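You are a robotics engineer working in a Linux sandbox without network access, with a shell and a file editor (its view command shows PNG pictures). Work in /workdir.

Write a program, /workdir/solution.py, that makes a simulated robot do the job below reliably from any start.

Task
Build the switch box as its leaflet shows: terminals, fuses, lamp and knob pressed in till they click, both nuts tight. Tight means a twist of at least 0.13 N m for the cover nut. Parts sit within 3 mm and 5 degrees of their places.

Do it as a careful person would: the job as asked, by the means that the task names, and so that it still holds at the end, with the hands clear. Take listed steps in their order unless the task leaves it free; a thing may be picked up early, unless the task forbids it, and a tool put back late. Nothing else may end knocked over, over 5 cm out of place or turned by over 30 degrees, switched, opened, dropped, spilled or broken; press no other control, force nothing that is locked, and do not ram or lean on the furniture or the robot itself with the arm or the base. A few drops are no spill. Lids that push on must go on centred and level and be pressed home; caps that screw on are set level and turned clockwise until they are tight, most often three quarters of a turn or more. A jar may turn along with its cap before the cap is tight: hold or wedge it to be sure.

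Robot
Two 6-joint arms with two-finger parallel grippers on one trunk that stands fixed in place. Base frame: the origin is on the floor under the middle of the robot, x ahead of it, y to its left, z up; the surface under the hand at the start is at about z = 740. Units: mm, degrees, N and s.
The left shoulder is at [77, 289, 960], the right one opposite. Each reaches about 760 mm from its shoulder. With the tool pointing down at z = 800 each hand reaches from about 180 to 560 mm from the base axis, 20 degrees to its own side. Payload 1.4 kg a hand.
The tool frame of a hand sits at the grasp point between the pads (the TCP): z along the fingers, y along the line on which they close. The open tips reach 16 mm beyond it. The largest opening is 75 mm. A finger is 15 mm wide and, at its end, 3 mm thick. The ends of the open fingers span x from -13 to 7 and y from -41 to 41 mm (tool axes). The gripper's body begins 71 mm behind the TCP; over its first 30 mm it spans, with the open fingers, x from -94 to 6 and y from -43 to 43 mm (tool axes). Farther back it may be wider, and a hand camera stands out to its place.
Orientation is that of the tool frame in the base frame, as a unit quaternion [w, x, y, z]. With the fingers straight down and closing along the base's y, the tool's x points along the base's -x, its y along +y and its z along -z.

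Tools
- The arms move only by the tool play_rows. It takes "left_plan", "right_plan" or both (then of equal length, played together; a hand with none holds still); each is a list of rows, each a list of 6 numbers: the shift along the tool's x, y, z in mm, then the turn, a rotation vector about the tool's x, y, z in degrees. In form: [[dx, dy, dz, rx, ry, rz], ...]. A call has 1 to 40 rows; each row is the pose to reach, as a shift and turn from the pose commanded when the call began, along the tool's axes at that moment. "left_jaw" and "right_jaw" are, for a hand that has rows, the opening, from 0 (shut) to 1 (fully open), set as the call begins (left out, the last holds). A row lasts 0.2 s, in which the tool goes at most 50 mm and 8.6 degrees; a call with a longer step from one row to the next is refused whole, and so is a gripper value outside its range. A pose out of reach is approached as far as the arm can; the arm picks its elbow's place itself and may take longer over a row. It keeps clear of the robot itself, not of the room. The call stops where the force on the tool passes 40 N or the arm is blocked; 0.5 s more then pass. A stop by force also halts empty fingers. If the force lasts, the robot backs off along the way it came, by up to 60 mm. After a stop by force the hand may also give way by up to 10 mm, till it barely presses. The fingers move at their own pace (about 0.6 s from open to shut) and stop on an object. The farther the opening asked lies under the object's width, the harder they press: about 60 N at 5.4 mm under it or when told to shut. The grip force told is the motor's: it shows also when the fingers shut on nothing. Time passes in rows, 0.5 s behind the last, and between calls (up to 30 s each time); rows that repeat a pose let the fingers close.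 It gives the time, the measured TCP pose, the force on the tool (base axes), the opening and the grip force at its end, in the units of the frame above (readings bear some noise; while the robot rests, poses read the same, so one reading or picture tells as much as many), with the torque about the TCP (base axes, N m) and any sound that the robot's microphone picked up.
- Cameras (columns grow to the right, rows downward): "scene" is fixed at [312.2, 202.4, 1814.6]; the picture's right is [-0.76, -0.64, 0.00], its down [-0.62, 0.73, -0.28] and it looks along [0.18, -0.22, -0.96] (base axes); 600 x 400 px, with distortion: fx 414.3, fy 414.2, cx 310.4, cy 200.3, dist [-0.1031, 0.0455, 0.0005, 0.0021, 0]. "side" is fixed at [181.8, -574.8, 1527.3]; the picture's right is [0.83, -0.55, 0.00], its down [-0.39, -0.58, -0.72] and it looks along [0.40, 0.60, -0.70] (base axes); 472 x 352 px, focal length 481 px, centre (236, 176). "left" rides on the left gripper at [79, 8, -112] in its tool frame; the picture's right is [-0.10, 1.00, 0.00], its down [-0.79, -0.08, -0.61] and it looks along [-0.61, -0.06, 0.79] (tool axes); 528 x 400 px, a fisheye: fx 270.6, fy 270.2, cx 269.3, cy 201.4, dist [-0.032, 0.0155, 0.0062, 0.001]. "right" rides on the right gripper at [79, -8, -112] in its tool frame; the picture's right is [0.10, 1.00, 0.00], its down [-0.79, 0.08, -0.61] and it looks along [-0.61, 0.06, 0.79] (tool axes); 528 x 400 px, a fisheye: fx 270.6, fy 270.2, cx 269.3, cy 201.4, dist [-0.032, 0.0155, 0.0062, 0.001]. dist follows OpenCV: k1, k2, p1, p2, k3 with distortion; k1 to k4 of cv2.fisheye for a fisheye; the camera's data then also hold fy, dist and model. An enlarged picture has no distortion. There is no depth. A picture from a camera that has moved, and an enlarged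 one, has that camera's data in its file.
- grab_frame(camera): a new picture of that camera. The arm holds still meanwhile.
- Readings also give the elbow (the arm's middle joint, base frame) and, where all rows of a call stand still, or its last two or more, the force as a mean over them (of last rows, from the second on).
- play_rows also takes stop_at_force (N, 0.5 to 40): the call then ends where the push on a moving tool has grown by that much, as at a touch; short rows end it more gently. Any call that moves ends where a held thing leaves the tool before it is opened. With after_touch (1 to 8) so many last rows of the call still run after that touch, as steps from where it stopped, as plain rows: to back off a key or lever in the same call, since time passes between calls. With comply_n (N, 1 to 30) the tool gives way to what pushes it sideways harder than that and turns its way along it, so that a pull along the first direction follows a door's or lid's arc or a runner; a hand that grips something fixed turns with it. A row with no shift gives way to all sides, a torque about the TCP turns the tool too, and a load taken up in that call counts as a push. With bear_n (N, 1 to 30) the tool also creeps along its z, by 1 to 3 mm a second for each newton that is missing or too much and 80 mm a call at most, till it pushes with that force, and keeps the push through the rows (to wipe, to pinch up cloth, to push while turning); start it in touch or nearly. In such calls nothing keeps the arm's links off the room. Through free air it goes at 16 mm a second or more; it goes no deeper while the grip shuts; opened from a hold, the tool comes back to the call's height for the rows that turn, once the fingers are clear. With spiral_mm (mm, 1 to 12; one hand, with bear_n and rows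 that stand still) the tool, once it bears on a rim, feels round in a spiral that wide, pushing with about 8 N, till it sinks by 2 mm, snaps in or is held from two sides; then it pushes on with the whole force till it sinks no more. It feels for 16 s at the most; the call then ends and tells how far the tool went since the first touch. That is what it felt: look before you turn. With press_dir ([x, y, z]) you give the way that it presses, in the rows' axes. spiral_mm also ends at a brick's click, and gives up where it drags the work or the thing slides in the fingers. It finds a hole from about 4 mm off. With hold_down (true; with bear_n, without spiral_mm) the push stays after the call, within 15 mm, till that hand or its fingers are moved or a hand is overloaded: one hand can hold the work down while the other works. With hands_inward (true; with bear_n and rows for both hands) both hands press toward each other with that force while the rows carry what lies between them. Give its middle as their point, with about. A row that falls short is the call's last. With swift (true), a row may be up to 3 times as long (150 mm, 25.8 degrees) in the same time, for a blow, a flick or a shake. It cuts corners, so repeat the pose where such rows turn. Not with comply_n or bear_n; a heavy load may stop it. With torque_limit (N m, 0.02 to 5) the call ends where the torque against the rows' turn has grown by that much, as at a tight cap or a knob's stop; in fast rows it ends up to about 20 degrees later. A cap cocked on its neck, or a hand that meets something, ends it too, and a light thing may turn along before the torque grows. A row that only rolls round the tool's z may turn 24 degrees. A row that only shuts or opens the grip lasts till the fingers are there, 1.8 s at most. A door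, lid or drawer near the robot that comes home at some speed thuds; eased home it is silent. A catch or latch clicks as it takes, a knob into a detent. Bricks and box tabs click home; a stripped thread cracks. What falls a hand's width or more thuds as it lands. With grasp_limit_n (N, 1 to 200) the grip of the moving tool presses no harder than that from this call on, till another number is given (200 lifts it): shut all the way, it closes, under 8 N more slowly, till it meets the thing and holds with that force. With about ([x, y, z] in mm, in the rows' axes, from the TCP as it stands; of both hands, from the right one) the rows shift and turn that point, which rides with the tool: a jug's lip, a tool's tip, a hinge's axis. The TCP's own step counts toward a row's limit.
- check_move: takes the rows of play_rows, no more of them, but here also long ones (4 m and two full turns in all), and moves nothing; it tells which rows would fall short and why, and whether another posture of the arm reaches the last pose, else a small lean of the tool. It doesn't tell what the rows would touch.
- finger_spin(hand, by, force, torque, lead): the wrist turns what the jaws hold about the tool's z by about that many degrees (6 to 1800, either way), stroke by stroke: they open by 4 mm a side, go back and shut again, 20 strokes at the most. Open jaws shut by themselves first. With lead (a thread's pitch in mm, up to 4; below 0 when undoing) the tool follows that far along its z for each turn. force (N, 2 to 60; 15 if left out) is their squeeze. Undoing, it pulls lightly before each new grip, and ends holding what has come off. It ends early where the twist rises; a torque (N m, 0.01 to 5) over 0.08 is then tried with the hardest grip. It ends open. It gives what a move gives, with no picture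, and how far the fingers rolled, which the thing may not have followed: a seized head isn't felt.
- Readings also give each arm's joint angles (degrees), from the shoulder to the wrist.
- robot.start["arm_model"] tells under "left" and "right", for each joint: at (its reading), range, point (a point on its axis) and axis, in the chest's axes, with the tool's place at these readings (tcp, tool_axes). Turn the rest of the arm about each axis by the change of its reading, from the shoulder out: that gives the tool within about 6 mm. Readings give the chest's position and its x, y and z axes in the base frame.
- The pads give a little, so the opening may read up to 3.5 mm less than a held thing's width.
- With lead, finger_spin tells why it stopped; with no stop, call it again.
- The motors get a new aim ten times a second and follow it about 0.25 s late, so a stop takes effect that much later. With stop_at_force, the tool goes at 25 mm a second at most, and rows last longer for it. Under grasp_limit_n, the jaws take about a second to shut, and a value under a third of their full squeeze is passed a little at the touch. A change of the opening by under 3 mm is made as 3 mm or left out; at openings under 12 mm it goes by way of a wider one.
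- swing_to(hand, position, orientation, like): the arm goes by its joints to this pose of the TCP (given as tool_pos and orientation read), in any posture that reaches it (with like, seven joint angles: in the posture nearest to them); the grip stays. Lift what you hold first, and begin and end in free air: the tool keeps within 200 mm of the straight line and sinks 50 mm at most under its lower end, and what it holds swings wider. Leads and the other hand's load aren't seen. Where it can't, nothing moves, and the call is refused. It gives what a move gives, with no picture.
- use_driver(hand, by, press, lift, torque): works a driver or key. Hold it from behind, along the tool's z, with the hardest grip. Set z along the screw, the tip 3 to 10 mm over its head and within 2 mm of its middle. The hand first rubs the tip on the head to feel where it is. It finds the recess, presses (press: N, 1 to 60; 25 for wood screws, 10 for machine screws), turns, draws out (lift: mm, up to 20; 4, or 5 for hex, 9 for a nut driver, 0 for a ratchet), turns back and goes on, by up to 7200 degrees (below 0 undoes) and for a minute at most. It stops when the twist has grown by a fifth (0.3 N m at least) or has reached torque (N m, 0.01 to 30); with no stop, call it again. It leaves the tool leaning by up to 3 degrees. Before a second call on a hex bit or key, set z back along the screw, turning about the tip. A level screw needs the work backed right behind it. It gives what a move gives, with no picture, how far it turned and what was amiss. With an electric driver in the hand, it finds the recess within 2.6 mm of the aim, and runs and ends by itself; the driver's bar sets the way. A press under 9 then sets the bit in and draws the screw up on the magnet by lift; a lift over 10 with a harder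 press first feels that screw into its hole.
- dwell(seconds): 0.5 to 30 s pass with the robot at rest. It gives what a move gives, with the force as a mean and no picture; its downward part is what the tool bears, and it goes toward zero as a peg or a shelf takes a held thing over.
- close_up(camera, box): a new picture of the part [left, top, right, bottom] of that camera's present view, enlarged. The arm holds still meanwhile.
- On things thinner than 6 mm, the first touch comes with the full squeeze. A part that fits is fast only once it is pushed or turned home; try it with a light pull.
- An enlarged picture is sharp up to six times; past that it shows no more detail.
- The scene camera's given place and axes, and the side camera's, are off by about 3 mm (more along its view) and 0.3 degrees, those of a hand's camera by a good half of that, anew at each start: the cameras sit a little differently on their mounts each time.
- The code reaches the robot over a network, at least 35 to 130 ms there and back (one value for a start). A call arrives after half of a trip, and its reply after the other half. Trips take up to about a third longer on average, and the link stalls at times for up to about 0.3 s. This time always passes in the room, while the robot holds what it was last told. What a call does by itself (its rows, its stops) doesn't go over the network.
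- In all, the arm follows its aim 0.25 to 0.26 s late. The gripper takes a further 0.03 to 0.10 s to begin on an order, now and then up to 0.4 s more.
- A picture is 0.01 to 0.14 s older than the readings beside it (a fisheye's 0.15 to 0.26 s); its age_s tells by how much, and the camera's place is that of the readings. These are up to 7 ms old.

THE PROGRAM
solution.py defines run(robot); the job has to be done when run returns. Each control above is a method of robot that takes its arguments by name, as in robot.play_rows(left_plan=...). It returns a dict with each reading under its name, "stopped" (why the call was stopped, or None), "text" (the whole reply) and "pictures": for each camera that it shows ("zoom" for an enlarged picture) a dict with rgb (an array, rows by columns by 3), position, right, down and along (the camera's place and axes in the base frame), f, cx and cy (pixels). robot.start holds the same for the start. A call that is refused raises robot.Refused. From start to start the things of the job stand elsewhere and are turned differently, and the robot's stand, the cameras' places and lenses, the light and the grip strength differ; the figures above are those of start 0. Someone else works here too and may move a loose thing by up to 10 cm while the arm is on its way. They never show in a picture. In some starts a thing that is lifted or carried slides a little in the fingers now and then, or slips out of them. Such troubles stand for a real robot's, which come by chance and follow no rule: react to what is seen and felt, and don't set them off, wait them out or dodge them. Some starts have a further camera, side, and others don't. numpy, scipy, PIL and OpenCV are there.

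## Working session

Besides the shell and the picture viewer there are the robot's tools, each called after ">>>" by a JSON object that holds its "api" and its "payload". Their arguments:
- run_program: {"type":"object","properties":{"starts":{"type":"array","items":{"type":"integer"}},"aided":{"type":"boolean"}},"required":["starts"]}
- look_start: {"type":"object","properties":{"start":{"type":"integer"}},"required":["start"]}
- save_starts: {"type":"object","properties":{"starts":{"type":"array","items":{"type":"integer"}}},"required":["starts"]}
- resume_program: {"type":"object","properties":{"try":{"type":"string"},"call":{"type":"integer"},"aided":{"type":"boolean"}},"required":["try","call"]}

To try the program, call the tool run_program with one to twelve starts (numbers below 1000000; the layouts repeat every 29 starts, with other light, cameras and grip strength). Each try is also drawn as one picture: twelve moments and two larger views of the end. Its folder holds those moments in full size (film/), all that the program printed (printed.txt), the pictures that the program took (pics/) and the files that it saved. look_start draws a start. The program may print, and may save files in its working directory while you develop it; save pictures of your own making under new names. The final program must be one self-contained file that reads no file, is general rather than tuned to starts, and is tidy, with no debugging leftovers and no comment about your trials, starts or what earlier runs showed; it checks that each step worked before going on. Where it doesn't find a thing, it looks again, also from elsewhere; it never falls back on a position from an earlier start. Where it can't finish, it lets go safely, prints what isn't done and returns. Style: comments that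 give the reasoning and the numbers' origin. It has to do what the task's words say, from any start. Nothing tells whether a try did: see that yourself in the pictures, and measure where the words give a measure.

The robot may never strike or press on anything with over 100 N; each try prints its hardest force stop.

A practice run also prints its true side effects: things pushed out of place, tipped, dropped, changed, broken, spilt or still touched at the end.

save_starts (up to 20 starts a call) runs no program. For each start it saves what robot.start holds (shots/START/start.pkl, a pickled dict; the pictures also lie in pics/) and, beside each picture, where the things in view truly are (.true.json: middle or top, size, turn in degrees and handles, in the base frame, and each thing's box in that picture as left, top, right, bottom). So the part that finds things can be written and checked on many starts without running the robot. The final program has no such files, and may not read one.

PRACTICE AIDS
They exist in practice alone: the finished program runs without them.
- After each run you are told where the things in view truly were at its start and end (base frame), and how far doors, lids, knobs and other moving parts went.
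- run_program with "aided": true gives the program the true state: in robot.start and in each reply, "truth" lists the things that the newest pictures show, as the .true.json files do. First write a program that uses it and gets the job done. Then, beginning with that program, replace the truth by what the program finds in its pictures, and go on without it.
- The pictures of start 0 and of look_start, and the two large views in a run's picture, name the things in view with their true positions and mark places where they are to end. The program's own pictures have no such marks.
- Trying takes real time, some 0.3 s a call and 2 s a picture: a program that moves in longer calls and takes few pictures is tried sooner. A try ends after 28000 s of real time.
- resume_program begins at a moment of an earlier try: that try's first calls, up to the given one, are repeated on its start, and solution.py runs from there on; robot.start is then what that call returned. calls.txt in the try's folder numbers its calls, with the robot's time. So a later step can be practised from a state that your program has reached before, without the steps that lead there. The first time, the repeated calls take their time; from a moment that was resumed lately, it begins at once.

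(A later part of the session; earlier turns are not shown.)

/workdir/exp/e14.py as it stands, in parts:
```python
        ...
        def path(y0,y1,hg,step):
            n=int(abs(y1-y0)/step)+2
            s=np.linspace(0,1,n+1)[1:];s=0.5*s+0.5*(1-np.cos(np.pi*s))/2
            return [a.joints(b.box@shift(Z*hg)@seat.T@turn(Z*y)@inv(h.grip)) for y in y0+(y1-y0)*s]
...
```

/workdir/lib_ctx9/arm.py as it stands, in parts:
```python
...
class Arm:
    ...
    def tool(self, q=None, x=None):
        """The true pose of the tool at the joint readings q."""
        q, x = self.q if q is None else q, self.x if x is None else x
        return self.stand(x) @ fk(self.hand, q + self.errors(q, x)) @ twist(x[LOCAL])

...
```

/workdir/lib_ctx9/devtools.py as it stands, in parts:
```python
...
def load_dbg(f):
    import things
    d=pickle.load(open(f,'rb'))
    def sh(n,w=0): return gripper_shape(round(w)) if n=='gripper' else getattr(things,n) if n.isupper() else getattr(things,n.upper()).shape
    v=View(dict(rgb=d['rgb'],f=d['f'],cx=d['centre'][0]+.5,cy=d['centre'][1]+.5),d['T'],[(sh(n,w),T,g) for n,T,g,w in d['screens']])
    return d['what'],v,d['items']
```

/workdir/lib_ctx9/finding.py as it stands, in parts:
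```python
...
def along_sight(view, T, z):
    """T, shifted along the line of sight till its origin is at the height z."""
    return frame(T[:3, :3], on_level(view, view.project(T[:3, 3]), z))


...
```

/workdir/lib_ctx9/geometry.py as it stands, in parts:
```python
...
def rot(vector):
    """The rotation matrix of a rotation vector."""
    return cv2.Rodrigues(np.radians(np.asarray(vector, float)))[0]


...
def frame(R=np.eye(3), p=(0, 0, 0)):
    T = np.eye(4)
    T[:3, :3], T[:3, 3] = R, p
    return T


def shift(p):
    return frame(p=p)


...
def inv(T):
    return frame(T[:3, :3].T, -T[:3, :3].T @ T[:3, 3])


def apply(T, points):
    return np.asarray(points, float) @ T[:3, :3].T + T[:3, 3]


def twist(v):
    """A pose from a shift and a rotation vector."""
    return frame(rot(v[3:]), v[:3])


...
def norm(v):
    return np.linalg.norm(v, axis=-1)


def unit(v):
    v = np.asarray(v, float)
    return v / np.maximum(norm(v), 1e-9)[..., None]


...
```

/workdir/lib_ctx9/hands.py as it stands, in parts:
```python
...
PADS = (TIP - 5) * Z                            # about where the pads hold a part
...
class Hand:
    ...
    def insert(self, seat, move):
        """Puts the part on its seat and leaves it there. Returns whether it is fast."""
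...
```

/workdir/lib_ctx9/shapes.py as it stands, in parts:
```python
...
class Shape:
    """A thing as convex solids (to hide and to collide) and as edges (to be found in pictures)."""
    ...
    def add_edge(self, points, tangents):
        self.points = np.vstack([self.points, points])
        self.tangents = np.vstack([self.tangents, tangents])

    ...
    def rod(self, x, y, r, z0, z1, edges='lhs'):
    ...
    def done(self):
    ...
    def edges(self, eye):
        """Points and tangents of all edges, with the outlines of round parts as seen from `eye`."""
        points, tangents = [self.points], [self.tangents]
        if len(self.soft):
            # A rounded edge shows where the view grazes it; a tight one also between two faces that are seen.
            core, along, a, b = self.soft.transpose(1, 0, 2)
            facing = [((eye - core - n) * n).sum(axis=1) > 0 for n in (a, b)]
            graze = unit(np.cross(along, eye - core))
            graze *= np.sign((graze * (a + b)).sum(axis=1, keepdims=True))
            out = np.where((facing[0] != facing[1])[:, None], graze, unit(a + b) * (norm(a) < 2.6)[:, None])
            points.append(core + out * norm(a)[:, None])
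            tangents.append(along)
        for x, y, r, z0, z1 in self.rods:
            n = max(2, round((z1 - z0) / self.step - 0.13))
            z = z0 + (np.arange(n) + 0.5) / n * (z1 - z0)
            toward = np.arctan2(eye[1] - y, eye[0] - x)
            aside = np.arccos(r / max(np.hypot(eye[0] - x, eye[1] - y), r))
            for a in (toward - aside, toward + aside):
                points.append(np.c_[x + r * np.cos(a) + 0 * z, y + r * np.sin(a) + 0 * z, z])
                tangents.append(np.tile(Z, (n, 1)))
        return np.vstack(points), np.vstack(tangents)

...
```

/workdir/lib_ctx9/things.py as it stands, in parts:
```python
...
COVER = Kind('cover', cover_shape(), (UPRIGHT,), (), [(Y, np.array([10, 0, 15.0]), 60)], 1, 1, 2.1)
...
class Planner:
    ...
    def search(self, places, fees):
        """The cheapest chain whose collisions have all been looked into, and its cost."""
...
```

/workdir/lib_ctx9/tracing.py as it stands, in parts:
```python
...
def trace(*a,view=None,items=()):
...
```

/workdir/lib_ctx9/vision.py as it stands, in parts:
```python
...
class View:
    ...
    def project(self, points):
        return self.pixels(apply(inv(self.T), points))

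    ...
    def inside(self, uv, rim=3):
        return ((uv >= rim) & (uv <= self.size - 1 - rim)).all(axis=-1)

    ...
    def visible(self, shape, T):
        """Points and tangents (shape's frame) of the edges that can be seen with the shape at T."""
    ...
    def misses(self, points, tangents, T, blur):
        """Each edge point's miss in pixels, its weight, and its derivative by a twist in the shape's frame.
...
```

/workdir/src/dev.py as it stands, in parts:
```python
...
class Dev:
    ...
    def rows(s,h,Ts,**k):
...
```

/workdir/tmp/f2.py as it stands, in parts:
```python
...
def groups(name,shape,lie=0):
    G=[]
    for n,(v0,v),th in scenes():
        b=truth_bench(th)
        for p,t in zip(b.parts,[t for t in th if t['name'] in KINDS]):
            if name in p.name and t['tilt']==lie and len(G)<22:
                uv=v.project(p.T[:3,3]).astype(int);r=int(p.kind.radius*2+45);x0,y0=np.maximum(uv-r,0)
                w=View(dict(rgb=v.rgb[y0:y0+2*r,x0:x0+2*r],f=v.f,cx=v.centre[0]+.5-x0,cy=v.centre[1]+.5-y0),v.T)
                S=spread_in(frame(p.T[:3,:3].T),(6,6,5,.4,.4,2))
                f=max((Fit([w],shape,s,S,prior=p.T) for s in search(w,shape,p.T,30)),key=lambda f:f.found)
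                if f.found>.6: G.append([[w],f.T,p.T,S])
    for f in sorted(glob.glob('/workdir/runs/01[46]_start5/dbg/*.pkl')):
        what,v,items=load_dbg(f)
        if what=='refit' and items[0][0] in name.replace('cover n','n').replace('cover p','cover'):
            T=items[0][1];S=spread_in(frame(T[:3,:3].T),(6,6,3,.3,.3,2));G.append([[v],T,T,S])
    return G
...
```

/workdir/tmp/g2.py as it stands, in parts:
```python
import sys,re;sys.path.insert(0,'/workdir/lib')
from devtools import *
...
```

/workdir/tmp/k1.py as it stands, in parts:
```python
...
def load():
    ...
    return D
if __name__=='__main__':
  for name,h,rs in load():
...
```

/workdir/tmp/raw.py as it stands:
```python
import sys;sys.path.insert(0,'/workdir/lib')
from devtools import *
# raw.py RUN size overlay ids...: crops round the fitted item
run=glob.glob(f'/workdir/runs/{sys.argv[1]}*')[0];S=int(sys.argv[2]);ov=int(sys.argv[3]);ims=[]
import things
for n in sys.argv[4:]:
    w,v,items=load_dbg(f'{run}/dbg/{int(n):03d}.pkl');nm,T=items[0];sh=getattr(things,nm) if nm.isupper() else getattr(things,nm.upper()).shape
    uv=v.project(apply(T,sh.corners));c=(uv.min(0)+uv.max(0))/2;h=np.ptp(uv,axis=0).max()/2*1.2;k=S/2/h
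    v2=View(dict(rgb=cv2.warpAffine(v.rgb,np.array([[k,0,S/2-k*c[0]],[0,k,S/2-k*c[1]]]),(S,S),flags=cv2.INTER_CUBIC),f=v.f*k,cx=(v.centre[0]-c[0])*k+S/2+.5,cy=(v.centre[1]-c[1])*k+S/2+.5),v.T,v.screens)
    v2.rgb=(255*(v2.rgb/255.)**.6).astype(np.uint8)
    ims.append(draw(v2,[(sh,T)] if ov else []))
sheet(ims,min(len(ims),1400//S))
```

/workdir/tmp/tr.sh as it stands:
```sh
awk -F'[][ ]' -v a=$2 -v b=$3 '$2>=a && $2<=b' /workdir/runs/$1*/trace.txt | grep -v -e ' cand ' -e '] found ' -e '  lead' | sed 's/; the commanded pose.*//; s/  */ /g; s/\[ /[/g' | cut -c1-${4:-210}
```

View /workdir/tmp/m.png

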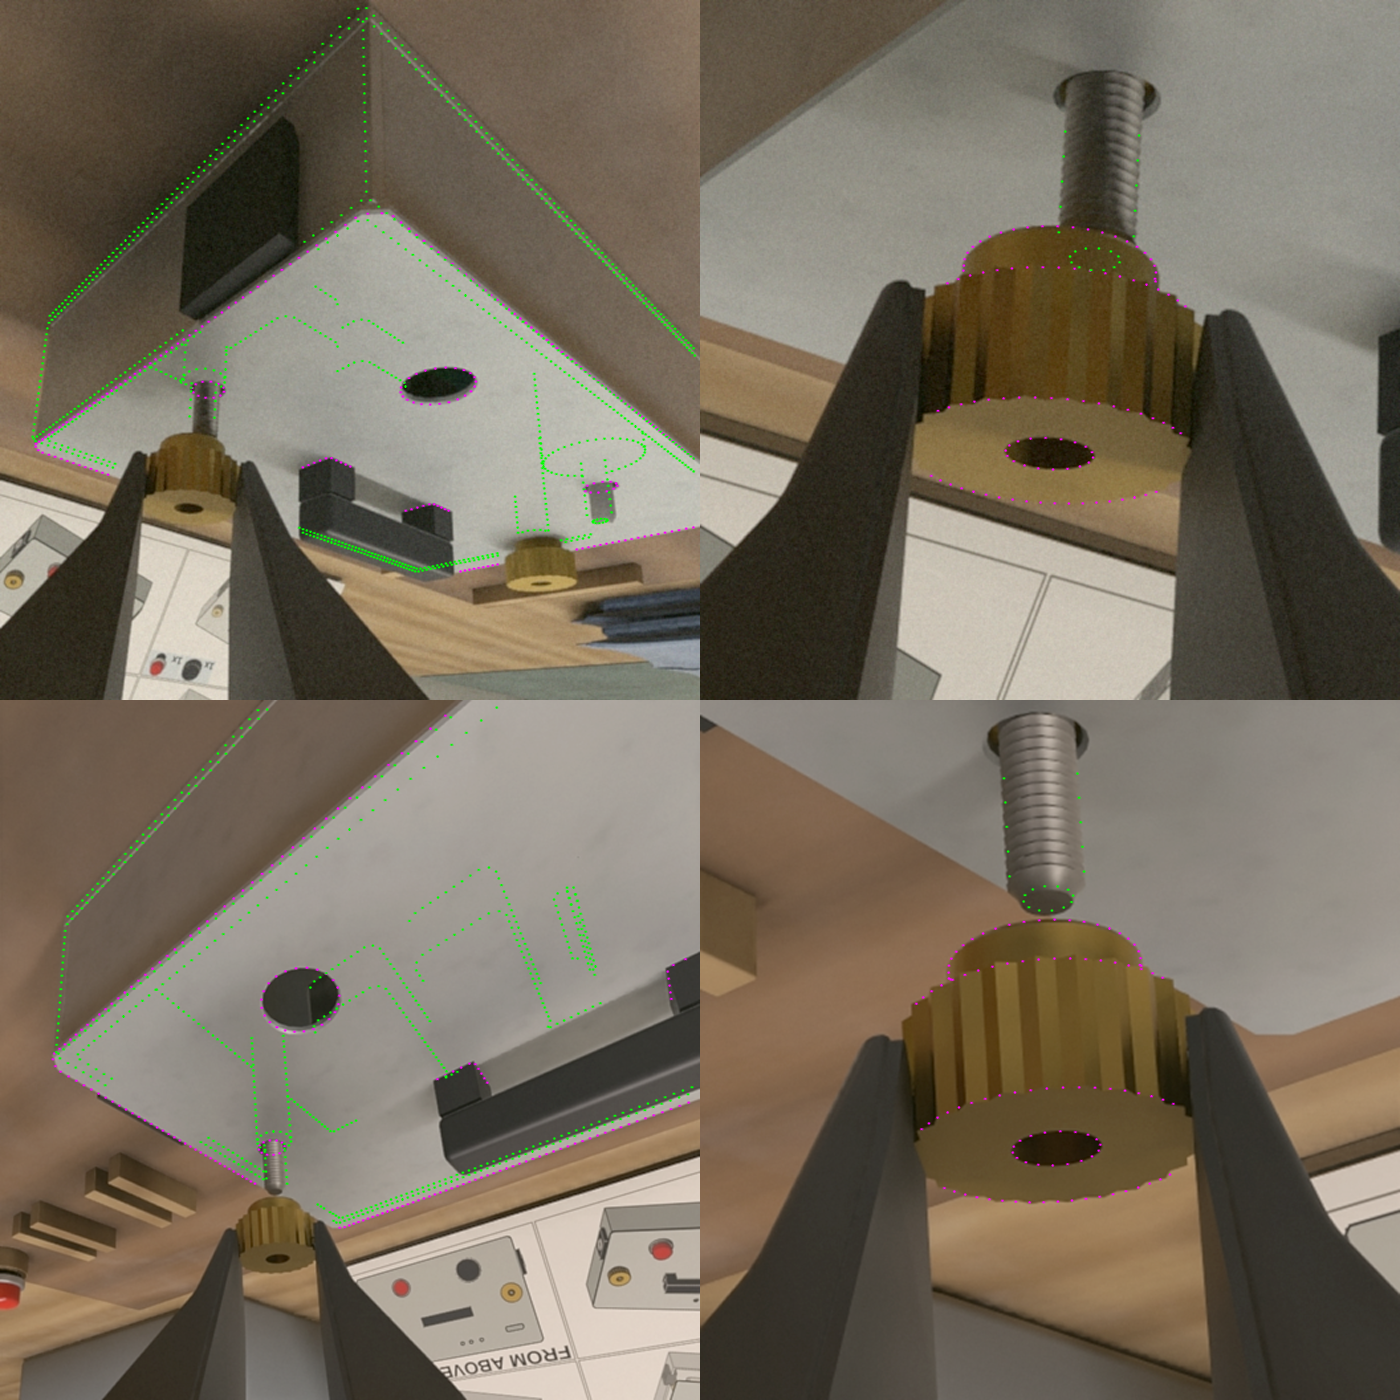

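```bash
cd /workdir; cat > tmp/g3.py <<'EOF'
import sys,re;sys.path.insert(0,'/workdir/lib')
from devtools import *
import things
def views(name,local,runs):
    out=[]
    for run in runs:
        run=glob.glob(f'/workdir/runs/{run}*')[0]
        for f in sorted(glob.glob(run+'/dbg/*.pkl')):
            d=pickle.load(open(f,'rb'))
            if d['what']=='learn' and d['items'][0][0]=='cover':
                C=d['items'][0][1]
                for loc in local:
                    T=C@shift(loc)
                    k=[i for i,s in enumerate(d['screens']) if s[0]==name and norm((s[1]-T)[:3,3])<4 and s[2]==1.0]
                    if k:
                        w,v,items=load_dbg(f);del v.screens[k[0]];v.screens=[s for s in v.screens if s[0] is not BOX]+[(COVER.shape,C,-.3)]
                        if v.inside(v.project(T[:3,3]),30): out.append((f[-22:],v,T))
    return out
def bundle(make,p,data,sd,depth=0.4):
    p=dict(p);keys=[k for k in p if k in sd];Ts=[T for _,_,T in data];p0=dict(p)
    for blur in (3,2,1.5,1.2,1.2):
        sh=make(**p);alts=[make(**{**p,k:p[k]+.001}) for k in keys]
        A=np.diag([sd[k]**-2. for k in keys]);b=A@np.array([p0[k]-p[k] for k in keys]);res=[]
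        for i,(nm,v,T0) in enumerate(data):
            T=Ts[i];eye=apply(inv(T),v.T[:3,3]);pts,tg=sh.edges(eye)
            vis,_=v.visible(sh,T)
            if len(vis)<25: continue
            idx=cKDTree(pts).query(vis)[1]
            D=np.stack([(a.edges(eye)[0][idx]-pts[idx])/.001 for a in alts],-1)
            miss,w,sl=v.misses(pts[idx],tg[idx],T,blur)
            Jp=np.einsum('ni,nik->nk',sl[:,:3],D);Jt=sl[:,:3];W=w/(2*blur)**2
            los=unit(eye);S=np.eye(3)/1.0**2+np.outer(los,los)/depth**2
            cur=(inv(T0)@T)[:3,3]
            Htt=(Jt*W[:,None]).T@Jt+S;Htp=(Jt*W[:,None]).T@Jp;bt=(Jt*W[:,None]).T@miss-S@cur
            A+=(Jp*W[:,None]).T@Jp-Htp.T@np.linalg.solve(Htt,Htp);b+=(Jp*W[:,None]).T@miss-Htp.T@np.linalg.solve(Htt,bt)
            res.append((i,Htt,Htp,bt,w.mean()))
        dp=np.linalg.solve(A,b)
        for k,d in zip(keys,dp): p[k]+=d
        for i,Htt,Htp,bt,_ in res: Ts[i]=Ts[i]@shift(np.linalg.solve(Htt,bt-Htp@dp))
    print(len(res),'found',np.mean([r[4] for r in res]).round(2),{k:(round(p[k],2),round(s,2)) for k,s in zip(keys,np.sqrt(np.diag(np.linalg.inv(A))))})
    print('mean shift',np.mean([(inv(d[2])@T)[:3,3] for d,T in zip(data,Ts)],axis=0))
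    return p,Ts
def circ(s,z,r,n):
    a=np.linspace(0,2*np.pi,n,endpoint=False);s.add_edge(np.c_[r*np.cos(a),r*np.sin(a),z+0*a],np.c_[-np.sin(a),np.cos(a),0*a])
def nut(R,Rs,zt,zm,rb,zb,rh):
    s=Shape(1.1)
    s.rod(0,0,R,zm,zt,'');circ(s,zt,R,60);circ(s,zm,R,60);s.rods.append((0,0,Rs,zm,zm+9.9))
    s.rod(0,0,rb,zb,zm,'');circ(s,zb,rb,40);s.rods.append((0,0,rb,zb,zb+4.6));circ(s,zt,rh,18)
    return s.done()
if __name__=='__main__':
    data=views('nut',[(0,76,7.4),(0,-76,7.4)],['034']);print(len(data))
    print(np.round([np.degrees(np.arcsin(unit(v.T[:3,3]-T[:3,3])[2])) for _,v,T in data]),np.round([v.f/norm(v.T[:3,3]-T[:3,3]) for _,v,T in data],1))
    p,Ts=bundle(nut,dict(R=10.7,Rs=10.9,zt=7.4,zm=-2.35,rb=7.2,zb=-7.3,rh=3.2),data,dict(R=1,Rs=1,zt=1,zm=1,rb=1,zb=1,rh=1))
EOF
time python3 tmp/g3.py
```

```text
107
[58. 60. 49. 49. 50. 58. 23. 16. 16. 16. 16. 16. 15. 15. 15. 15. 42. 27. 41. 26. 25. 25. 25. 24. 24. 41. 26. 40. 27. 41. 35. 24. 24. 24. 23. 23. 22. 22. 22. 22. 29. 19. 29. 19. 19. 18. 18. 18. 18.
 18. 18. 25. 14. 15. 13. 13. 12. 12. 11. 21. 10. 11. 22. 12. 22. 10. 21.  9.  9.  9.  9.  9.  9.  8. 72. 56. 71. 50. 73. 57. 73. 52. 30. 20. 20. 19. 19. 20. 19. 19. 19. 19. 36. 24. 24. 24. 24. 24.
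 32. 60. 72. 56. 69. 59. 72. 59. 70.] [2.8 2.3 2.7 2.7 2.7 2.9 1.6 1.9 1.9 1.9 1.9 1.9 1.9 1.9 1.9 1.9 2.4 2.  2.8 3.9 4.  3.9 4.  4.  4.  2.4 2.  2.9 3.9 2.4 2.1 2.4 2.3 2.3 2.4 2.4 2.4 2.4 2.4 2.4 2.1 2.4 2.1 2.4 2.3 2.3 2.3 2.3 2.4
 2.3 2.3 2.1 2.3 2.3 2.3 2.3 2.3 2.3 2.3 2.1 2.3 2.3 2.1 2.1 2.1 2.1 2.1 2.1 2.1 2.1 2.  2.  2.  2.  2.3 2.  2.5 2.  2.3 2.  2.5 2.  2.1 2.3 2.3 2.3 2.3 2.3 2.3 2.3 2.3 2.3 2.1 2.3 2.3 2.3 2.3 2.3
 2.1 1.9 2.1 2.1 2.3 1.9 2.1 1.9 2.1]
65 found 0.79 {'R': (np.float64(10.72), np.float64(0.02)), 'Rs': (np.float64(10.9), np.float64(0.03)), 'zt': (np.float64(7.86), np.float64(0.15)), 'zm': (np.float64(-2.13), np.float64(0.15)), 'rb': (np.float64(7.29), np.float64(0.06)), 'zb': (np.float64(-7.24), np.float64(0.16)), 'rh': (np.float64(3.13), np.float64(0.04))}
mean shift [ 0.09 -0.01  0.01]
real	0m3.212s
user	0m2.450s
sys	0m0.834s
```

```bash
cd /workdir; cat > tmp/g4.py <<'EOF'
import sys,re;sys.path.insert(0,'/workdir/lib');sys.path.insert(0,'/workdir/tmp')
from g3 import *
from hands import PADS
def nums(s): return np.array([float(x) for x in s.split()])
def table(name,z,runs):
    out=[]
    for run in runs:
        for run in glob.glob(f'/workdir/runs/{run}*'):
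          for f in sorted(glob.glob(run+'/dbg/*.pkl')):
            d=pickle.load(open(f,'rb'))
            if d['what']=='refit' and d['items'][0][0]==name:
                w,v,items=load_dbg(f);T=items[0][1]
                if abs(T[2,3]-z)<3 and T[2,2]>.99:
                    import finding
                    out.append((f[-22:],v,finding.along_sight(v,frame(rot(np.degrees(np.cross(T[:3,2],Z)))@T[:3,:3],T[:3,3]),z)))
    return out
def inhand(name,runs):
    out=[]
    for run in runs:
      for run in glob.glob(f'/workdir/runs/{run}*'):
        first=False
        for l in open(run+'/trace.txt'):
            if '] shut ' in l: first=True
            m=re.search(r'\] grip (.*?) ([\d.]+) (\d+) ([\d.]+) ([\d.]+) \[(.*?)\]\s+#(\d+)',l)
            if m and first and name in m[1]:
                try: w,v,items=load_dbg(f'{run}/dbg/{int(m[7]):03d}.pkl')
                except Exception: continue
                T=items[0][1];tool=v.screens[0][1];G=inv(tool)@T
                G0=inv(shift(PADS)@twist(nums(m[6]))@shift(-PADS))@G
                out.append((run[-11:]+m[7],v,frame((tool@G0)[:3,:3],T[:3,3])))
            if m: first=False
    return out
def knob(R,Rs,rd,zt,zm,zb,ro):
    s=Shape(1.3)
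    s.rod(0,0,R,zb,zm,'');circ(s,zb,R,60);s.rods.append((0,0,Rs,zb,zb+11))
    s.rods.append((0,0,rd,3,6.2))
    outs=np.array([rot(Z*a)@X for a in np.arange(0,360,6)])
    s.soft+=[[o*(rd-ro)+Z*(zt-ro),np.cross(Z,o),o*ro,Z*ro] for o in outs]
    s.hulls.append(np.array([rot(Z*a)@(x,0,z) for x,z in ((rd,3),(rd,zt-ro),(rd-.3*ro,zt-.3*ro),(rd-ro,zt)) for a in range(0,360,30)]))
    return s.done()
if __name__=='__main__':
    a=views('knob',[(-36,40,9.2)],['034']);b=table('knob',760.6,['03','02']);c=inhand('knob',['03','02'])
    print(len(a),len(b),len(c))
    P=dict(R=13.7,Rs=13.95,rd=13.1,zt=8,zm=3,zb=-8,ro=1.8);sd=dict(R=1,Rs=1,rd=1,zt=1,zb=.01,ro=.1)
    for nm,data,dep in (('seated',a,.5),('table',b,1.2),('hand',c,3),('all',a+b+c,1.2)):
        print(nm);p,Ts=bundle(knob,P,data,sd,dep)
    print([ (d[0][-8:],round((T-d[2])[:3,3]@unit(T[:3,3]-d[1].T[:3,3]),1)) for d,T in zip(data,Ts)])
EOF
sed -i 's/(norm(a) < 2.6)/(norm(a) < 1.6)/' lib/shapes.py; sed -i 's/np.eye(3)\/1.0\*\*2+np.outer(los,los)\/depth\*\*2/(np.eye(3)-np.outer(los,los))\/1.0**2+np.outer(los,los)\/depth**2/; s/{k:(round(p\[k\],2),round(s,2))/{k:(float(round(p[k],2)),float(round(s,2)))/' tmp/g3.py; time python3 tmp/g4.py
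```

```text
Traceback (most recent call last):
  File "/workdir/tmp/g4.py", line 42, in <module>
    a=views('knob',[(-36,40,9.2)],['034']);b=table('knob',760.6,['03','02']);c=inhand('knob',['03','02'])
                                                                               ~~~~~~^^^^^^^^^^^^^^^^^^^^
  File "/workdir/tmp/g4.py", line 22, in inhand
    for l in open(run+'/trace.txt'):
             ~~~~^^^^^^^^^^^^^^^^^^
FileNotFoundError: [Errno 2] No such file or directory: '/workdir/runs/033_start56/trace.txt'

real	0m1.810s
user	0m1.302s
sys	0m0.579s
```

```bash
cd /workdir; sed -i "s/        first=False$/        first=False\n        if not glob.glob(run+'\/trace.txt'): continue/" tmp/g4.py; sed -n 17,34p tmp/g4.py | head -8; time python3 tmp/g4.py
```

```text
def inhand(name,runs):
    out=[]
    for run in runs:
      for run in glob.glob(f'/workdir/runs/{run}*'):
        first=False
        if not glob.glob(run+'/trace.txt'): continue
        for l in open(run+'/trace.txt'):
            if '] shut ' in l: first=True
5 7 7
seated
5 found 0.92 {'R': (13.74, 0.14), 'Rs': (13.82, 0.11), 'rd': (13.16, 0.13), 'zt': (7.7, 0.4), 'zb': (-8.0, 0.01), 'ro': (1.81, 0.1)}
mean shift [ 0.15 -0.12 -0.05]
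table
7 found 0.77 {'R': (13.8, 0.06), 'Rs': (13.91, 0.05), 'rd': (13.14, 0.05), 'zt': (7.92, 0.11), 'zb': (-8.0, 0.01), 'ro': (1.8, 0.1)}
mean shift [ 0.01 -0.19  0.01]
hand
7 found 0.7 {'R': (13.57, 0.12), 'Rs': (13.64, 0.16), 'rd': (13.02, 0.14), 'zt': (7.81, 0.15), 'zb': (-8.0, 0.01), 'ro': (1.8, 0.1)}
mean shift [-0.04  0.09 -0.14]
all
19 found 0.78 {'R': (13.72, 0.04), 'Rs': (13.86, 0.04), 'rd': (13.11, 0.04), 'zt': (7.82, 0.07), 'zb': (-8.0, 0.01), 'ro': (1.8, 0.09)}
mean shift [-0.   -0.26 -0.01]
[('/303.pkl', np.float64(-0.2)), ('/309.pkl', np.float64(0.1)), ('/310.pkl', np.float64(-0.0)), ('/312.pkl', np.float64(0.0)), ('/314.pkl', np.float64(-0.1)), ('/162.pkl', np.float64(-0.6)), ('/184.pkl', np.float64(-0.8)), ('/208.pkl', np.float64(-0.5)), ('/232.pkl', np.float64(-1.1)), ('/258.pkl', np.float64(-0.0)), ('/268.pkl', np.float64(-0.9)), ('/290.pkl', np.float64(-0.2)), ('art85163', np.float64(1.0)), ('art85185', np.float64(0.2)), ('art85209', np.float64(1.3)), ('art85233', np.float64(0.4)), ('art85259', np.float64(1.4)), ('art85269', np.float64(0.0)), ('art85291', np.float64(0.7))]
real	0m2.457s
user	0m2.162s
sys	0m0.490s
```

```bash
cd /workdir; python3 tmp/raw.py 034 460 1 305 307 308 311 313 315; tmp/tr.sh 034 1599 1666 200 | grep -v play | head -70
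```

```text
[1599 4507s] refit fluted knob 83 0.66 0.45 [488.76 113.39 805.14] [-0.14 0.04 -0.56] [0.16 0.26 -0. ] [20.06 20.45 20.15 20.17 -14.2 16.76 16.72 16.74] #304
[1599 4507s] INSPECT fluted knob [0.14 0.03 -0.56 -0.01 -0.31 -0. ] 0.66 
[1599 4507s] truth [([486.0, 116.0, 804.0], [796.0, 812.0], 106.0, 0), ([521.0, 75.0, 781.0], [752.0, 810.0], -90.0, 0)] 
[1599 4507s] CKPT 1599 pilot lamp t= 2468.50 
[1599 4507s] PLAN pilot lamp 1.21 ['r w18 d4.0 CD25>CD25 (0.0,0.1)'] 
[1602 4517s] refit pilot lamp 162 0.73 0.16 [558.17 -228.6 768.87] [0.03 -0.37 0.87] [-0.04 -0.12 0. ] [38.94 38.93 38.94 38.9 2.64 6.1 -2.92 2.87] #305
[1603 4519s] settle 0 [-2.03 -0.01 0.06 -0.02 0.02 -0.02] 
[1604 4520s] settle 1 [-0.77 0.15 -0.22 0.02 -0.19 -0.02] 
[1605 4521s] settle 0 [-1.14 0.08 1.26 0.02 -0.11 -0.04] 
[1606 4523s] settle 1 [-2.6 -0.45 -3.36 -0.11 0.2 -0.06] 
[1607 4523s] settle 2 [-2.24 0.09 -3.17 0.02 0.14 -0.03] 
[1607 4523s] at grasp [-6.81 -0.04 -6.35 0.04 0.35 -0.07] 
[1607 4523s] TROUBLE pilot lamp the fingers meet something at the pilot lamp 
[1626 4542s] survey box 0.92 [-0.61 -0.73 -0. -0. 0. -0.1 ] 
[1626 4543s] SURVEY missing [] #306
[1626 4543s] PLAN pilot lamp 1.31 ['r w18 d4.0 BD25>BD25 (0.0,0.2)'] 
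[1628 4548s] refit pilot lamp 189 0.63 1.69 [557.95 -227.18 770.7 ] [0.41 0.78 2.7 ] [0.07 -0.48 0. ] [23.56 23.64 23.55 23.56 11.57 12.47 13.29 11.6 ] #307
[1629 4550s] settle 0 [-1.53 -0.02 0.19 0.05 0.06 -0.05] 
[1630 4551s] settle 1 [-1.47 -0.05 -0.64 0.07 0. -0.08] 
[1631 4552s] settle 2 [-1.06 -0.24 1.02 0.04 -0.6 -0.23] 
[1632 4553s] settle 0 [-1.03 -0.18 1.33 0.05 0.01 -0.12] 
[1633 4554s] settle 1 [-0.3 -1.17 -0.2 -0.28 -0.01 -0.32] 
[1634 4555s] settle 2 [-1.03 -0.06 -1.52 -0.25 0.06 -0.23] 
[1634 4555s] at grasp [-3.23 -0.04 -3.05 -0.63 0.16 -0.56] 
[1635 4557s] shut 15.40 59.60 
[1638 4566s] grip pilot lamp 15.40 80 0.62 0.36 [0.91 -0.07 -0.06 0.36 -1.75 0.18] #308
[1639 4567s] learn right 1 295 0.97 1.86 [0.82 0.41 0.08 0.03 -0.02 0.03] #309
[1639 4567s] box [-0.33 5.45 0. -0. 0. -0.36] 
[1641 4571s] learn right 1 259 0.95 0.98 [-0.27 0.11 -0.27 -0.01 0.05 0.04] #310
[1641 4571s] box [-0.43 5.5 0. -0. 0. -0.34] 
[1642 4572s] grip pilot lamp 15.40 80 0.72 1.41 [0.79 -0.32 -1.13 0.78 -0.96 0.4 ] #311
[1642 4572s] settle 0 [-0.39 3.25 0.01 1.42 -0.52 0.01] 
[1643 4574s] settle 1 [-1.08 1. -0.89 0.94 0.17 -0.3 ] 
[1644 4575s] settle 2 [-1.04 -0.21 1.73 0.98 -0.25 -0.46] 
[1645 4577s] settle 3 [-0.34 -0.03 1.54 0.88 0.12 -0.69] 
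[1646 4579s] settle 4 [-1.69 -0.53 0.61 0.78 0.33 -0.69] 
[1647 4580s] settle 5 [-0.68 -0.1 0.75 0.73 0.61 -0.92] 
[1648 4583s] landed [0. 0. 0.] [0.06 0.36 -10.86 0.98 0.53 -2.72] [-5.2 -3.1 1.1] [25.55 66.01 46.41 64.01 27.61 -96.3 ] 
[1649 4588s] slid [1.24 -1.05 -5.19 -0.03 0.18 -0.55] [2.9 0.3 0.1] 
[1650 4592s] press 8 [1.1 0.32 -2.3 0.49 0.05 -0.54] [-6.1 -3.2 10.6] [] 
[1651 4595s] press 14 [2.36 1.42 0.13 0.51 -0.34 -0.47] [0.2 -0.9 17.7] ['heard: snap'] 
[1655 4605s] learn right 3 272 0.96 0.33 [0.11 0.38 0.23 0.02 0.02 0.02] #312
[1655 4605s] box [-0.31 5.84 0. -0. 0. -0.33] 
[1656 4606s] refit pilot lamp 190 0.75 6.32 [487.26 33.2 798.92] [-0.62 0.09 2.12] [-0.06 -0.85 0. ] [33.22 32.01 32.15 32.01 28.38 28.84 28.22 28.84] #313
[1656 4606s] INSPECT pilot lamp [-0.57 0.25 2.12 -0.28 -0.81 0. ] 0.75 
[1656 4606s] truth [([485.0, 36.0, 796.0], [780.0, 812.0], 124.0, 0), ([521.0, 76.0, 781.0], [752.0, 810.0], -90.0, 0)] 
[1658 4609s] settle 0 [-2.52 2.3 -0.15 -0.06 0.17 0.04] 
[1659 4610s] settle 1 [-1.94 1.14 0.69 -0.19 0. 0. ] 
[1660 4611s] settle 2 [-0.64 -0.03 0.07 -0.44 0.01 -0.13] 
[1664 4619s] learn right 3 289 0.97 0.25 [-0.04 0.43 0.17 0.04 -0.01 -0.1 ] #314
[1664 4619s] box [-0.35 6.2 0. -0. 0. -0.43] 
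[1665 4620s] refit pilot lamp 65 0.82 3.91 [487.21 33.4 796.36] [-0.56 -0.13 -0.44] [0.05 -0.34 0. ] [21.83 21.83 21.82 21.82 18.64 18.64 18.64 18.65] #315
[1665 4620s] INSPECT pilot lamp [-0.57 0.01 -0.44 -0.03 -0.34 0. ] 0.82 
[1665 4620s] truth [([485.0, 36.0, 796.0], [780.0, 812.0], 124.0, 0), ([521.0, 76.0, 781.0], [752.0, 810.0], -90.0, 0)] 
```

View /workdir/tmp/m.png

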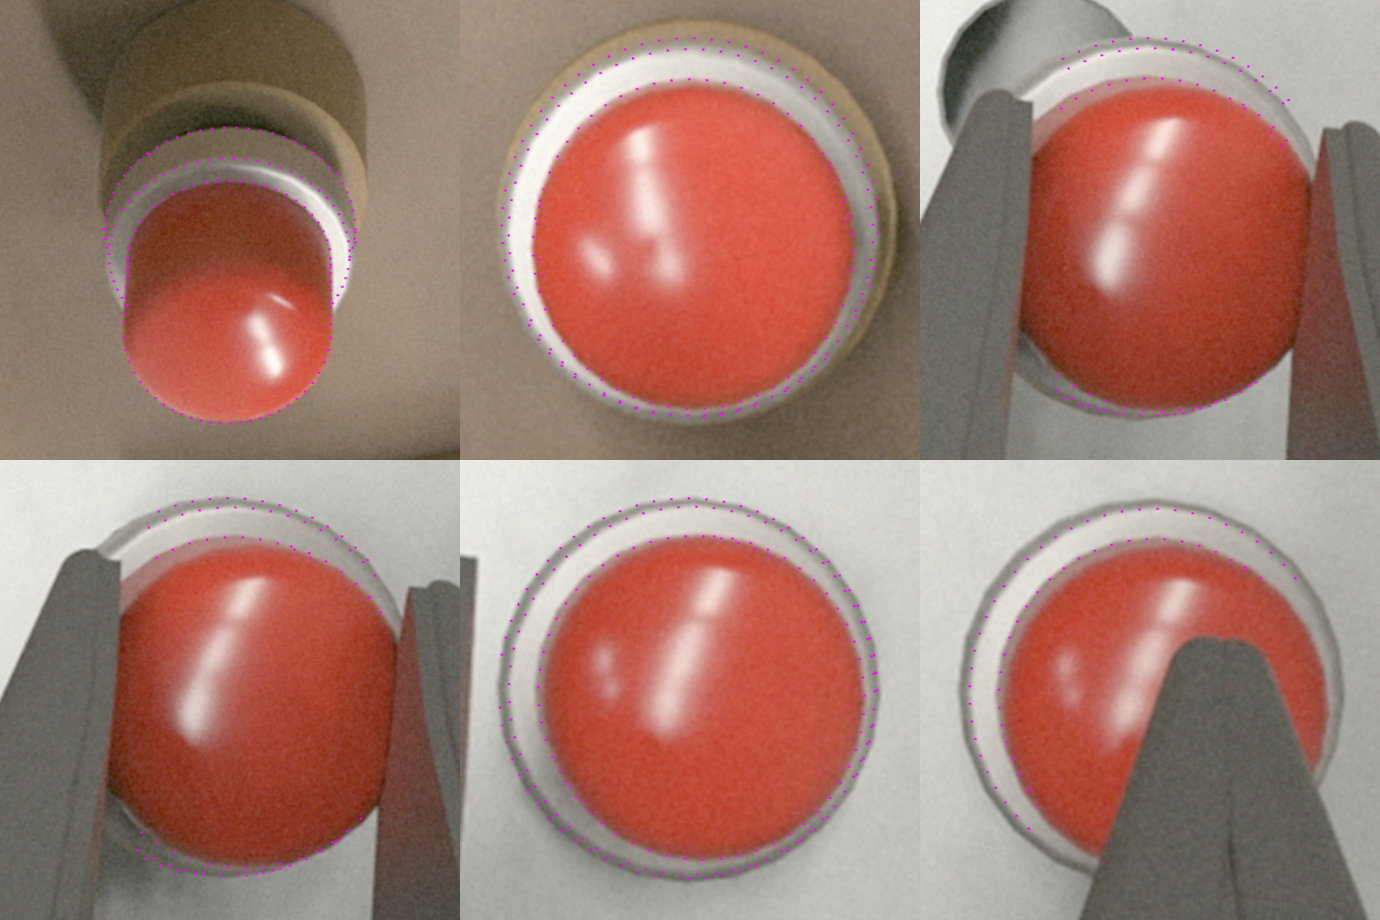

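```bash
cd /workdir; tmp/tr.sh 034 1600 1608 220; tmp/tr.sh 034 1628 1635 220; tmp/tr.sh 034 616 624 220
```

```text
[1600 4511s] play l 28 [50. -16.36 97.83 79.89 -0.1 -0.2 ] [0.35 -0.58 0.65 0.26 -0.46 -0.25] [0.8 1.2 1.1] 41.00 
[1601 4516s] play r 30 [5. 52.98 58.68 58. 22.2 62.4 ] [0.13 0.34 0.52 -1.19 0.88 -0.19] [-5.8 -0.5 0.7] 31.20 
[1602 4517s] refit pilot lamp 162 0.73 0.16 [558.17 -228.6 768.87] [0.03 -0.37 0.87] [-0.04 -0.12 0. ] [38.94 38.93 38.94 38.9 2.64 6.1 -2.92 2.87] #305
[1603 4519s] play r 10 [5.26 55.16 63.63 50.8 22.28 62.3 ] [0.14 0.37 1.84 -1.05 0.8 -0.95] [-0.7 -0.8 1.4] 31.20 
[1603 4519s] settle 0 [-2.03 -0.01 0.06 -0.02 0.02 -0.02] 
[1604 4520s] play r 3 [5.2 55.15 63.28 51.61 22.2 62.3 ] [-0.14 -0.13 0.02 0.52 0.21 -0.44] [-3.9 -1.1 -0.3] 31.20 
[1604 4520s] settle 1 [-0.77 0.15 -0.22 0.02 -0.19 -0.02] 
[1605 4521s] play r 8 [5.22 56.6 65.31 48.01 22.21 62.4 ] [-0.17 0.28 1.56 -0.93 0.2 -0.54] [-1.9 -0.4 1.5] 31.20 
[1605 4521s] settle 0 [-1.14 0.08 1.26 0.02 -0.11 -0.04] 
[1606 4523s] play r 3 [5.19 56.67 63.08 49.4 22.5 62.4 ] [-0.18 -0.21 0.52 0.27 0.79 -0.45] [-5.9 0.2 0. ] 31.20 
[1606 4523s] settle 1 [-2.6 -0.45 -3.36 -0.11 0.2 -0.06] 
[1607 4523s] play r 3 [5.24 56.6 63.21 49.51 22.01 62.4 ] [-0.26 -0.07 1.68 -0.03 -0.37 0.17] [-1.3 -0.4 0.8] 31.20 
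[1607 4523s] settle 2 [-2.24 0.09 -3.17 0.02 0.14 -0.03] 
[1607 4523s] at grasp [-6.81 -0.04 -6.35 0.04 0.35 -0.07] 
[1607 4523s] TROUBLE pilot lamp the fingers meet something at the pilot lamp 
[1608 4525s] play r 2 [5.28 56.72 62.08 49.67 22.09 62.41] [-0.25 -0.26 0.8 -0.07 0.05 -0.45] [-5.3 -1.3 -0.3] 31.20 
[1628 4548s] refit pilot lamp 189 0.63 1.69 [557.95 -227.18 770.7 ] [0.41 0.78 2.7 ] [0.07 -0.48 0. ] [23.56 23.64 23.55 23.56 11.57 12.47 13.29 11.6 ] #307
[1629 4550s] play r 9 [-3.39 51.73 78.8 42.69 23.9 -107.4 ] [0.07 0.76 1.12 -0.65 1.02 -1.01] [-1.2 -0.1 1.4] 31.20 
[1629 4550s] settle 0 [-1.53 -0.02 0.19 0.05 0.06 -0.05] 
[1630 4551s] play r 3 [-3.37 51.71 77.88 43.78 23.8 -107.3 ] [-0.26 -0.16 0.59 0.06 0.22 0.1 ] [-1.9 -0.3 0.3] 31.20 
[1630 4551s] settle 1 [-1.47 -0.05 -0.64 0.07 0. -0.08] 
[1631 4552s] play r 3 [-3.42 52.81 77.2 44.7 23.89 -106.9 ] [-0.19 0.27 0.36 0.21 0.04 -0.17] [-4.4 0.3 0.7] 31.20 
[1631 4552s] settle 2 [-1.06 -0.24 1.02 0.04 -0.6 -0.23] 
[1632 4553s] play r 7 [-3.42 53.75 79.6 40.02 23.91 -107.2 ] [-0.19 0.52 0.98 -0.46 1.04 -1.05] [0.9 -1. 1.4] 31.20 
[1632 4553s] settle 0 [-1.03 -0.18 1.33 0.05 0.01 -0.12] 
[1633 4554s] play r 3 [-3.8 53.83 78.99 40.88 24.79 -106.6 ] [-0.66 -0.26 0.32 0.08 1.23 -0.27] [-3.8 1.6 -0.4] 31.20 
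[1633 4554s] settle 1 [-0.3 -1.17 -0.2 -0.28 -0.01 -0.32] 
[1634 4555s] play r 3 [-4.03 53.84 78.3 41.38 24.68 -106.6 ] [-0.63 -0.19 0.4 0.36 -0.76 -1.02] [-4.4 1.4 0.3] 31.20 
[1634 4555s] settle 2 [-1.03 -0.06 -1.52 -0.25 0.06 -0.23] 
[1634 4555s] at grasp [-3.23 -0.04 -3.05 -0.63 0.16 -0.56] 
[1635 4557s] play r 1 [-4.02 53.82 78.31 41.4 24.69 -106.7 ] [-0.63 -0.18 0.39 0.35 -0.76 -0.93] [-2.2 0.3 -0.5] 15.40 
[1635 4557s] shut 15.40 59.60 
[616 1903s] grip cover nut 20.10 99 0.69 0.18 [0.54 -0.05 -0.94 0.17 -0.19 -0.1 ] #124
[616 1903s] settle 0 [-0.5 5.04 0.97 0.28 0.04 0.06] 
[617 1905s] play r 3 [32.01 45.32 80.1 20.69 2. 3.6 ] [-0.12 -1.59 -0.3 -0.49 0.63 -0.34] [1.8 1.8 -1.4] 20.10 
[617 1905s] settle 1 [1.12 1.26 0.73 -0.18 -0.08 -0.1 ] 
[618 1907s] play r 3 [31.89 45.37 80.11 20.72 1.9 3.5 ] [-0.1 -0.18 -0.31 -0.53 0.03 -0.92] [2.8 1.5 0.8] 20.10 
[618 1907s] settle 2 [1.3 1.29 0.85 -0.15 -0.12 -0.08] 
[619 1909s] play r 3 [31.8 45.36 80.13 20.64 1.9 3.5 ] [-0.14 -0.13 -0.33 -0.46 -0.08 -0.98] [2.1 2. -0.1] 20.10 
[619 1909s] settle 3 [1.18 1. 0.83 -0.18 -0.09 -0.09] 
[620 1910s] play r 3 [31.79 45.37 80.13 20.64 1.9 3.5 ] [-0.22 -0.15 -0.3 -0.49 -0.07 -0.88] [0.3 1.4 0.1] 20.10 
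[620 1910s] settle 4 [1.14 0.96 0.85 -0.18 -0.09 -0.09] 
[621 1912s] play r 3 [31.79 45.36 80.14 20.64 1.9 3.5 ] [-0.23 -0.13 -0.31 -0.49 -0.07 -0.87] [1.5 -0.1 1.2] 20.10 
[621 1912s] settle 5 [1.22 1.01 0.85 -0.17 -0.09 -0.09] 
[622 1914s] play r 3 [31.78 45.35 80.18 20.6 1.89 3.5 ] [-0.22 -0.12 -0.35 -0.46 -0.07 -0.88] [1.3 0.9 1. ] 20.10 
[622 1914s] settle 6 [1.29 1.05 0.89 -0.17 -0.09 -0.09] 
[623 1917s] play r 3 [31.78 45.27 80.38 20.1 1.9 3.5 ] [-0.23 -1.58 -0.51 0.01 -0.07 -0.87] [4.1 2.4 -1.2] 20.10 
[623 1917s] settle 7 [-0.12 0.17 0.8 -0.33 0.16 -0.09] 
[624 1921s] play r 5 [31.84 45.46 80.28 20.2 1.81 3.6 ] [-0.29 1.98 -0.2 0.2 0.01 -0.34] [-4.1 -2.1 3.4] 20.10 
[624 1921s] landed [0. 0. 0.] [-0.46 0.1 -14.53 -0.52 0.51 -0.28] [-4.1 -2.1 3.4] [31.84 45.46 80.28 20.2 1.81 3.6 ] 
```

```bash
cd /workdir; tmp/tr.sh 034 1589 1599 200 | grep -e play -e press -e slid; cat > tmp/l1.py <<'EOF'
import re,sys,glob,numpy as np
import matplotlib
EOF
python3 - <<'EOF'
import re,glob,numpy as np
np.set_printoptions(precision=2,suppress=True,linewidth=200)
L=open(glob.glob('/workdir/runs/034*')[0]+'/trace.txt').read().split('\n')
last={};rows=[]
for i,l in enumerate(L):
    m=re.search(r'\[(\d+) \d+s\]\s+play (\w) (\d+) \[(.*?)\] \[(.*?)\] \[(.*?)\] ([\d.]+)(.*)',l)
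    if m:
        q=np.array(m[4].split(),float);ld=np.array(m[5].split(),float);h=m[2]
        if h in last and 'lead' in L[i+1]:
            rows.append((int(m[1]),h,q,q-last[h],ld))
        last[h]=q
        if m[8].strip(): print(m[1],h,m[8][:60])
for h in 'lr':
    print(h)
    for a in range(0,1700,100):
        R=[r for r in rows if r[1]==h and a<=r[0]<a+100]
        out=[]
        for j in (1,2,3):
            for s in (-1,1):
                v=[r[4][j] for r in R if r[3][j]*s>1.5]
                out.append(f"{np.median(v):5.2f}({len(v):2d})" if v else '         ')
        if R: print(a,*out)
EOF
```

```text
[1590 4481s] play l 5 [-32.45 44.51 79.21 51.71 32.92 89.7 ] [0.18 1.44 -0.35 0.3 0.13 -0.11] [-2.5 1.3 1.7] 26.00 
[1591 4485s] play l 4 [-32.58 45.17 79.27 51.28 32.71 89.7 ] [0.17 3.79 1.58 0.48 -1.99 0.15] [-0.3 0.6 9.1] 26.00 
[1591 4485s] press 8 [2.91 1.99 1.15 0.3 -0.87 0.47] [-0.3 0.6 9.1] [] 
[1592 4489s] play l 4 [-32.56 45.38 79.41 51.02 32.52 89.7 ] [0.14 5.53 2.58 1.33 -3.75 0.04] [1.6 -1.6 17.2] 26.00 
[1592 4489s] press 14 [3.43 2.4 3.46 0.42 -1.04 0.48] [1.6 -1.6 17.2] [] 
[1593 4493s] play l 4 [-32.62 45.59 79.47 51.17 32.39 89.91] [0.23 7.26 3.66 1.78 -5.53 -0.28] [-0.6 0. 20.4] 26.00 
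[1593 4493s] press 20 [4.78 2.25 5.39 0.38 -1.32 0.33] [-0.6 0. 20.4] [] 
[1594 4497s] play l 4 [-32.54 46.19 79.28 51.38 32.29 89.9 ] [0.12 8.57 4.95 1.99 -7.33 -0.35] [0. -1.3 26.5] 26.00 
[1594 4497s] press 26 [6.14 1.84 9.21 0.16 -1.87 0.33] [0. -1.3 26.5] ['heard: snap'] 
[1595 4501s] play l 5 [-32.57 45.4 78.69 51.79 33.31 90.1 ] [0.08 0.47 0.51 -0.53 -1.07 -0.31] [-1.5 1.4 3.6] 26.00 
[1596 4503s] play l 1 [-32.51 45.41 78.82 51.31 32.89 90.1 ] [0.02 0.45 0.38 -0.04 -0.65 -0.31] [0.8 -0.8 1.3] 41.00 
[1597 4505s] play l 11 [-32.57 41.8 72.18 61.78 33.01 90.1 ] [0.08 -1.88 -0.69 0.04 -0.67 -0.31] [0.3 0.1 -2.1] 41.00 
154 l  stopped in row 4 (left hand): the arm was blocked; the comm
592 l  stopped in row 29 (left hand): the torque grew by the amoun
823 l  stopped in row 21 (left hand): the torque grew by the amoun
l
0 -1.41( 7)  1.27( 6) -0.66( 5)  0.50( 7) -0.42( 7)  0.30( 6)
100 -2.63( 4)  1.28( 6) -0.79( 3)  0.43( 4) -0.42( 5)  0.32( 4)
200 -1.32( 7)  1.31( 8) -0.87( 5)  0.38( 7) -0.30( 9)  0.47( 6)
300 -0.74( 1)  1.53( 1)            0.77( 1)                    
400 -1.59(10)  1.10(14) -0.63( 7)  0.24(12) -0.23(16)  0.15( 9)
500 -2.04( 3)  1.13( 3) -0.15( 4)  0.15( 2) -0.14( 4)  0.60(31)
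600 -1.01( 1)                      0.77( 1)            0.76( 1)
700  2.88(15)  1.25(17) -0.75(22)  0.47(21)  1.99(23) -0.19(20)
800 -1.83( 8)  1.58( 8) -0.56( 8)  0.95( 7) -0.24( 9)  0.11( 9)
900 -2.20( 3)  1.42( 2) -0.61( 3)  0.20( 2) -0.39( 2)  0.43( 3)
1000 -0.64( 2)  1.30( 4) -0.18( 3)  0.47( 2) -0.51( 4)  0.30( 2)
1100 -1.83( 2)  1.25( 4) -0.49( 2)  0.57( 3) -0.43( 3)  0.10( 2)
1200 -1.13( 2)           -0.95( 1)  0.36( 1)            0.87( 2)
1500 -1.88( 3)  1.24( 4) -0.74( 2)  0.72( 3) -0.64( 3)  0.34( 3)
1600 -0.58( 1)                      0.65( 1)            0.26( 1)
r
0 -1.34( 7)  0.99(11) -0.77( 6)  0.41( 9) -0.43( 9)  0.42( 8)
100 -1.42( 8)  1.01( 7) -1.11( 4)  0.54( 5) -0.36( 9)  0.83( 6)
200 -1.26( 9)  1.36(12) -1.29( 6) -0.14( 8) -0.32(10)  1.02( 7)
300 -1.87( 9)  1.04(10) -1.17( 4)  0.95( 6) -0.55(10)  0.23( 9)
400 -1.39( 3)  1.42( 4) -1.29( 4)  0.01( 4) -0.09( 6)  0.81( 3)
600 -1.76( 5)  0.71( 6) -1.03( 5)  0.45( 5) -0.54( 5)  0.67( 4)
900 -1.65( 2)  0.90( 6) -2.08( 3) -0.18( 3) -0.12( 5)  0.65( 2)
1000 -1.25( 4)  0.37( 1) -1.07( 2)  1.44( 2) -1.20( 1) -0.13( 3)
1200 -1.88( 3)  1.07( 7) -1.08( 4)  0.28( 6) -0.62( 9)  0.52( 4)
1300 -1.73( 6)  2.16( 7) -1.95( 8)  1.71( 3) -1.26( 5)  1.52( 6)
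1400 -1.32( 5)  0.55( 6) -0.12( 4)  0.97( 5) -0.73( 6)  0.41( 4)
1500 -1.44( 4)  0.73( 1) -1.47( 2)  0.95( 2) -1.22( 1)  0.32( 3)
1600 -1.64( 7)  0.62( 7)  0.18( 6)  0.83( 8) -0.90( 8)  0.39( 7)
```

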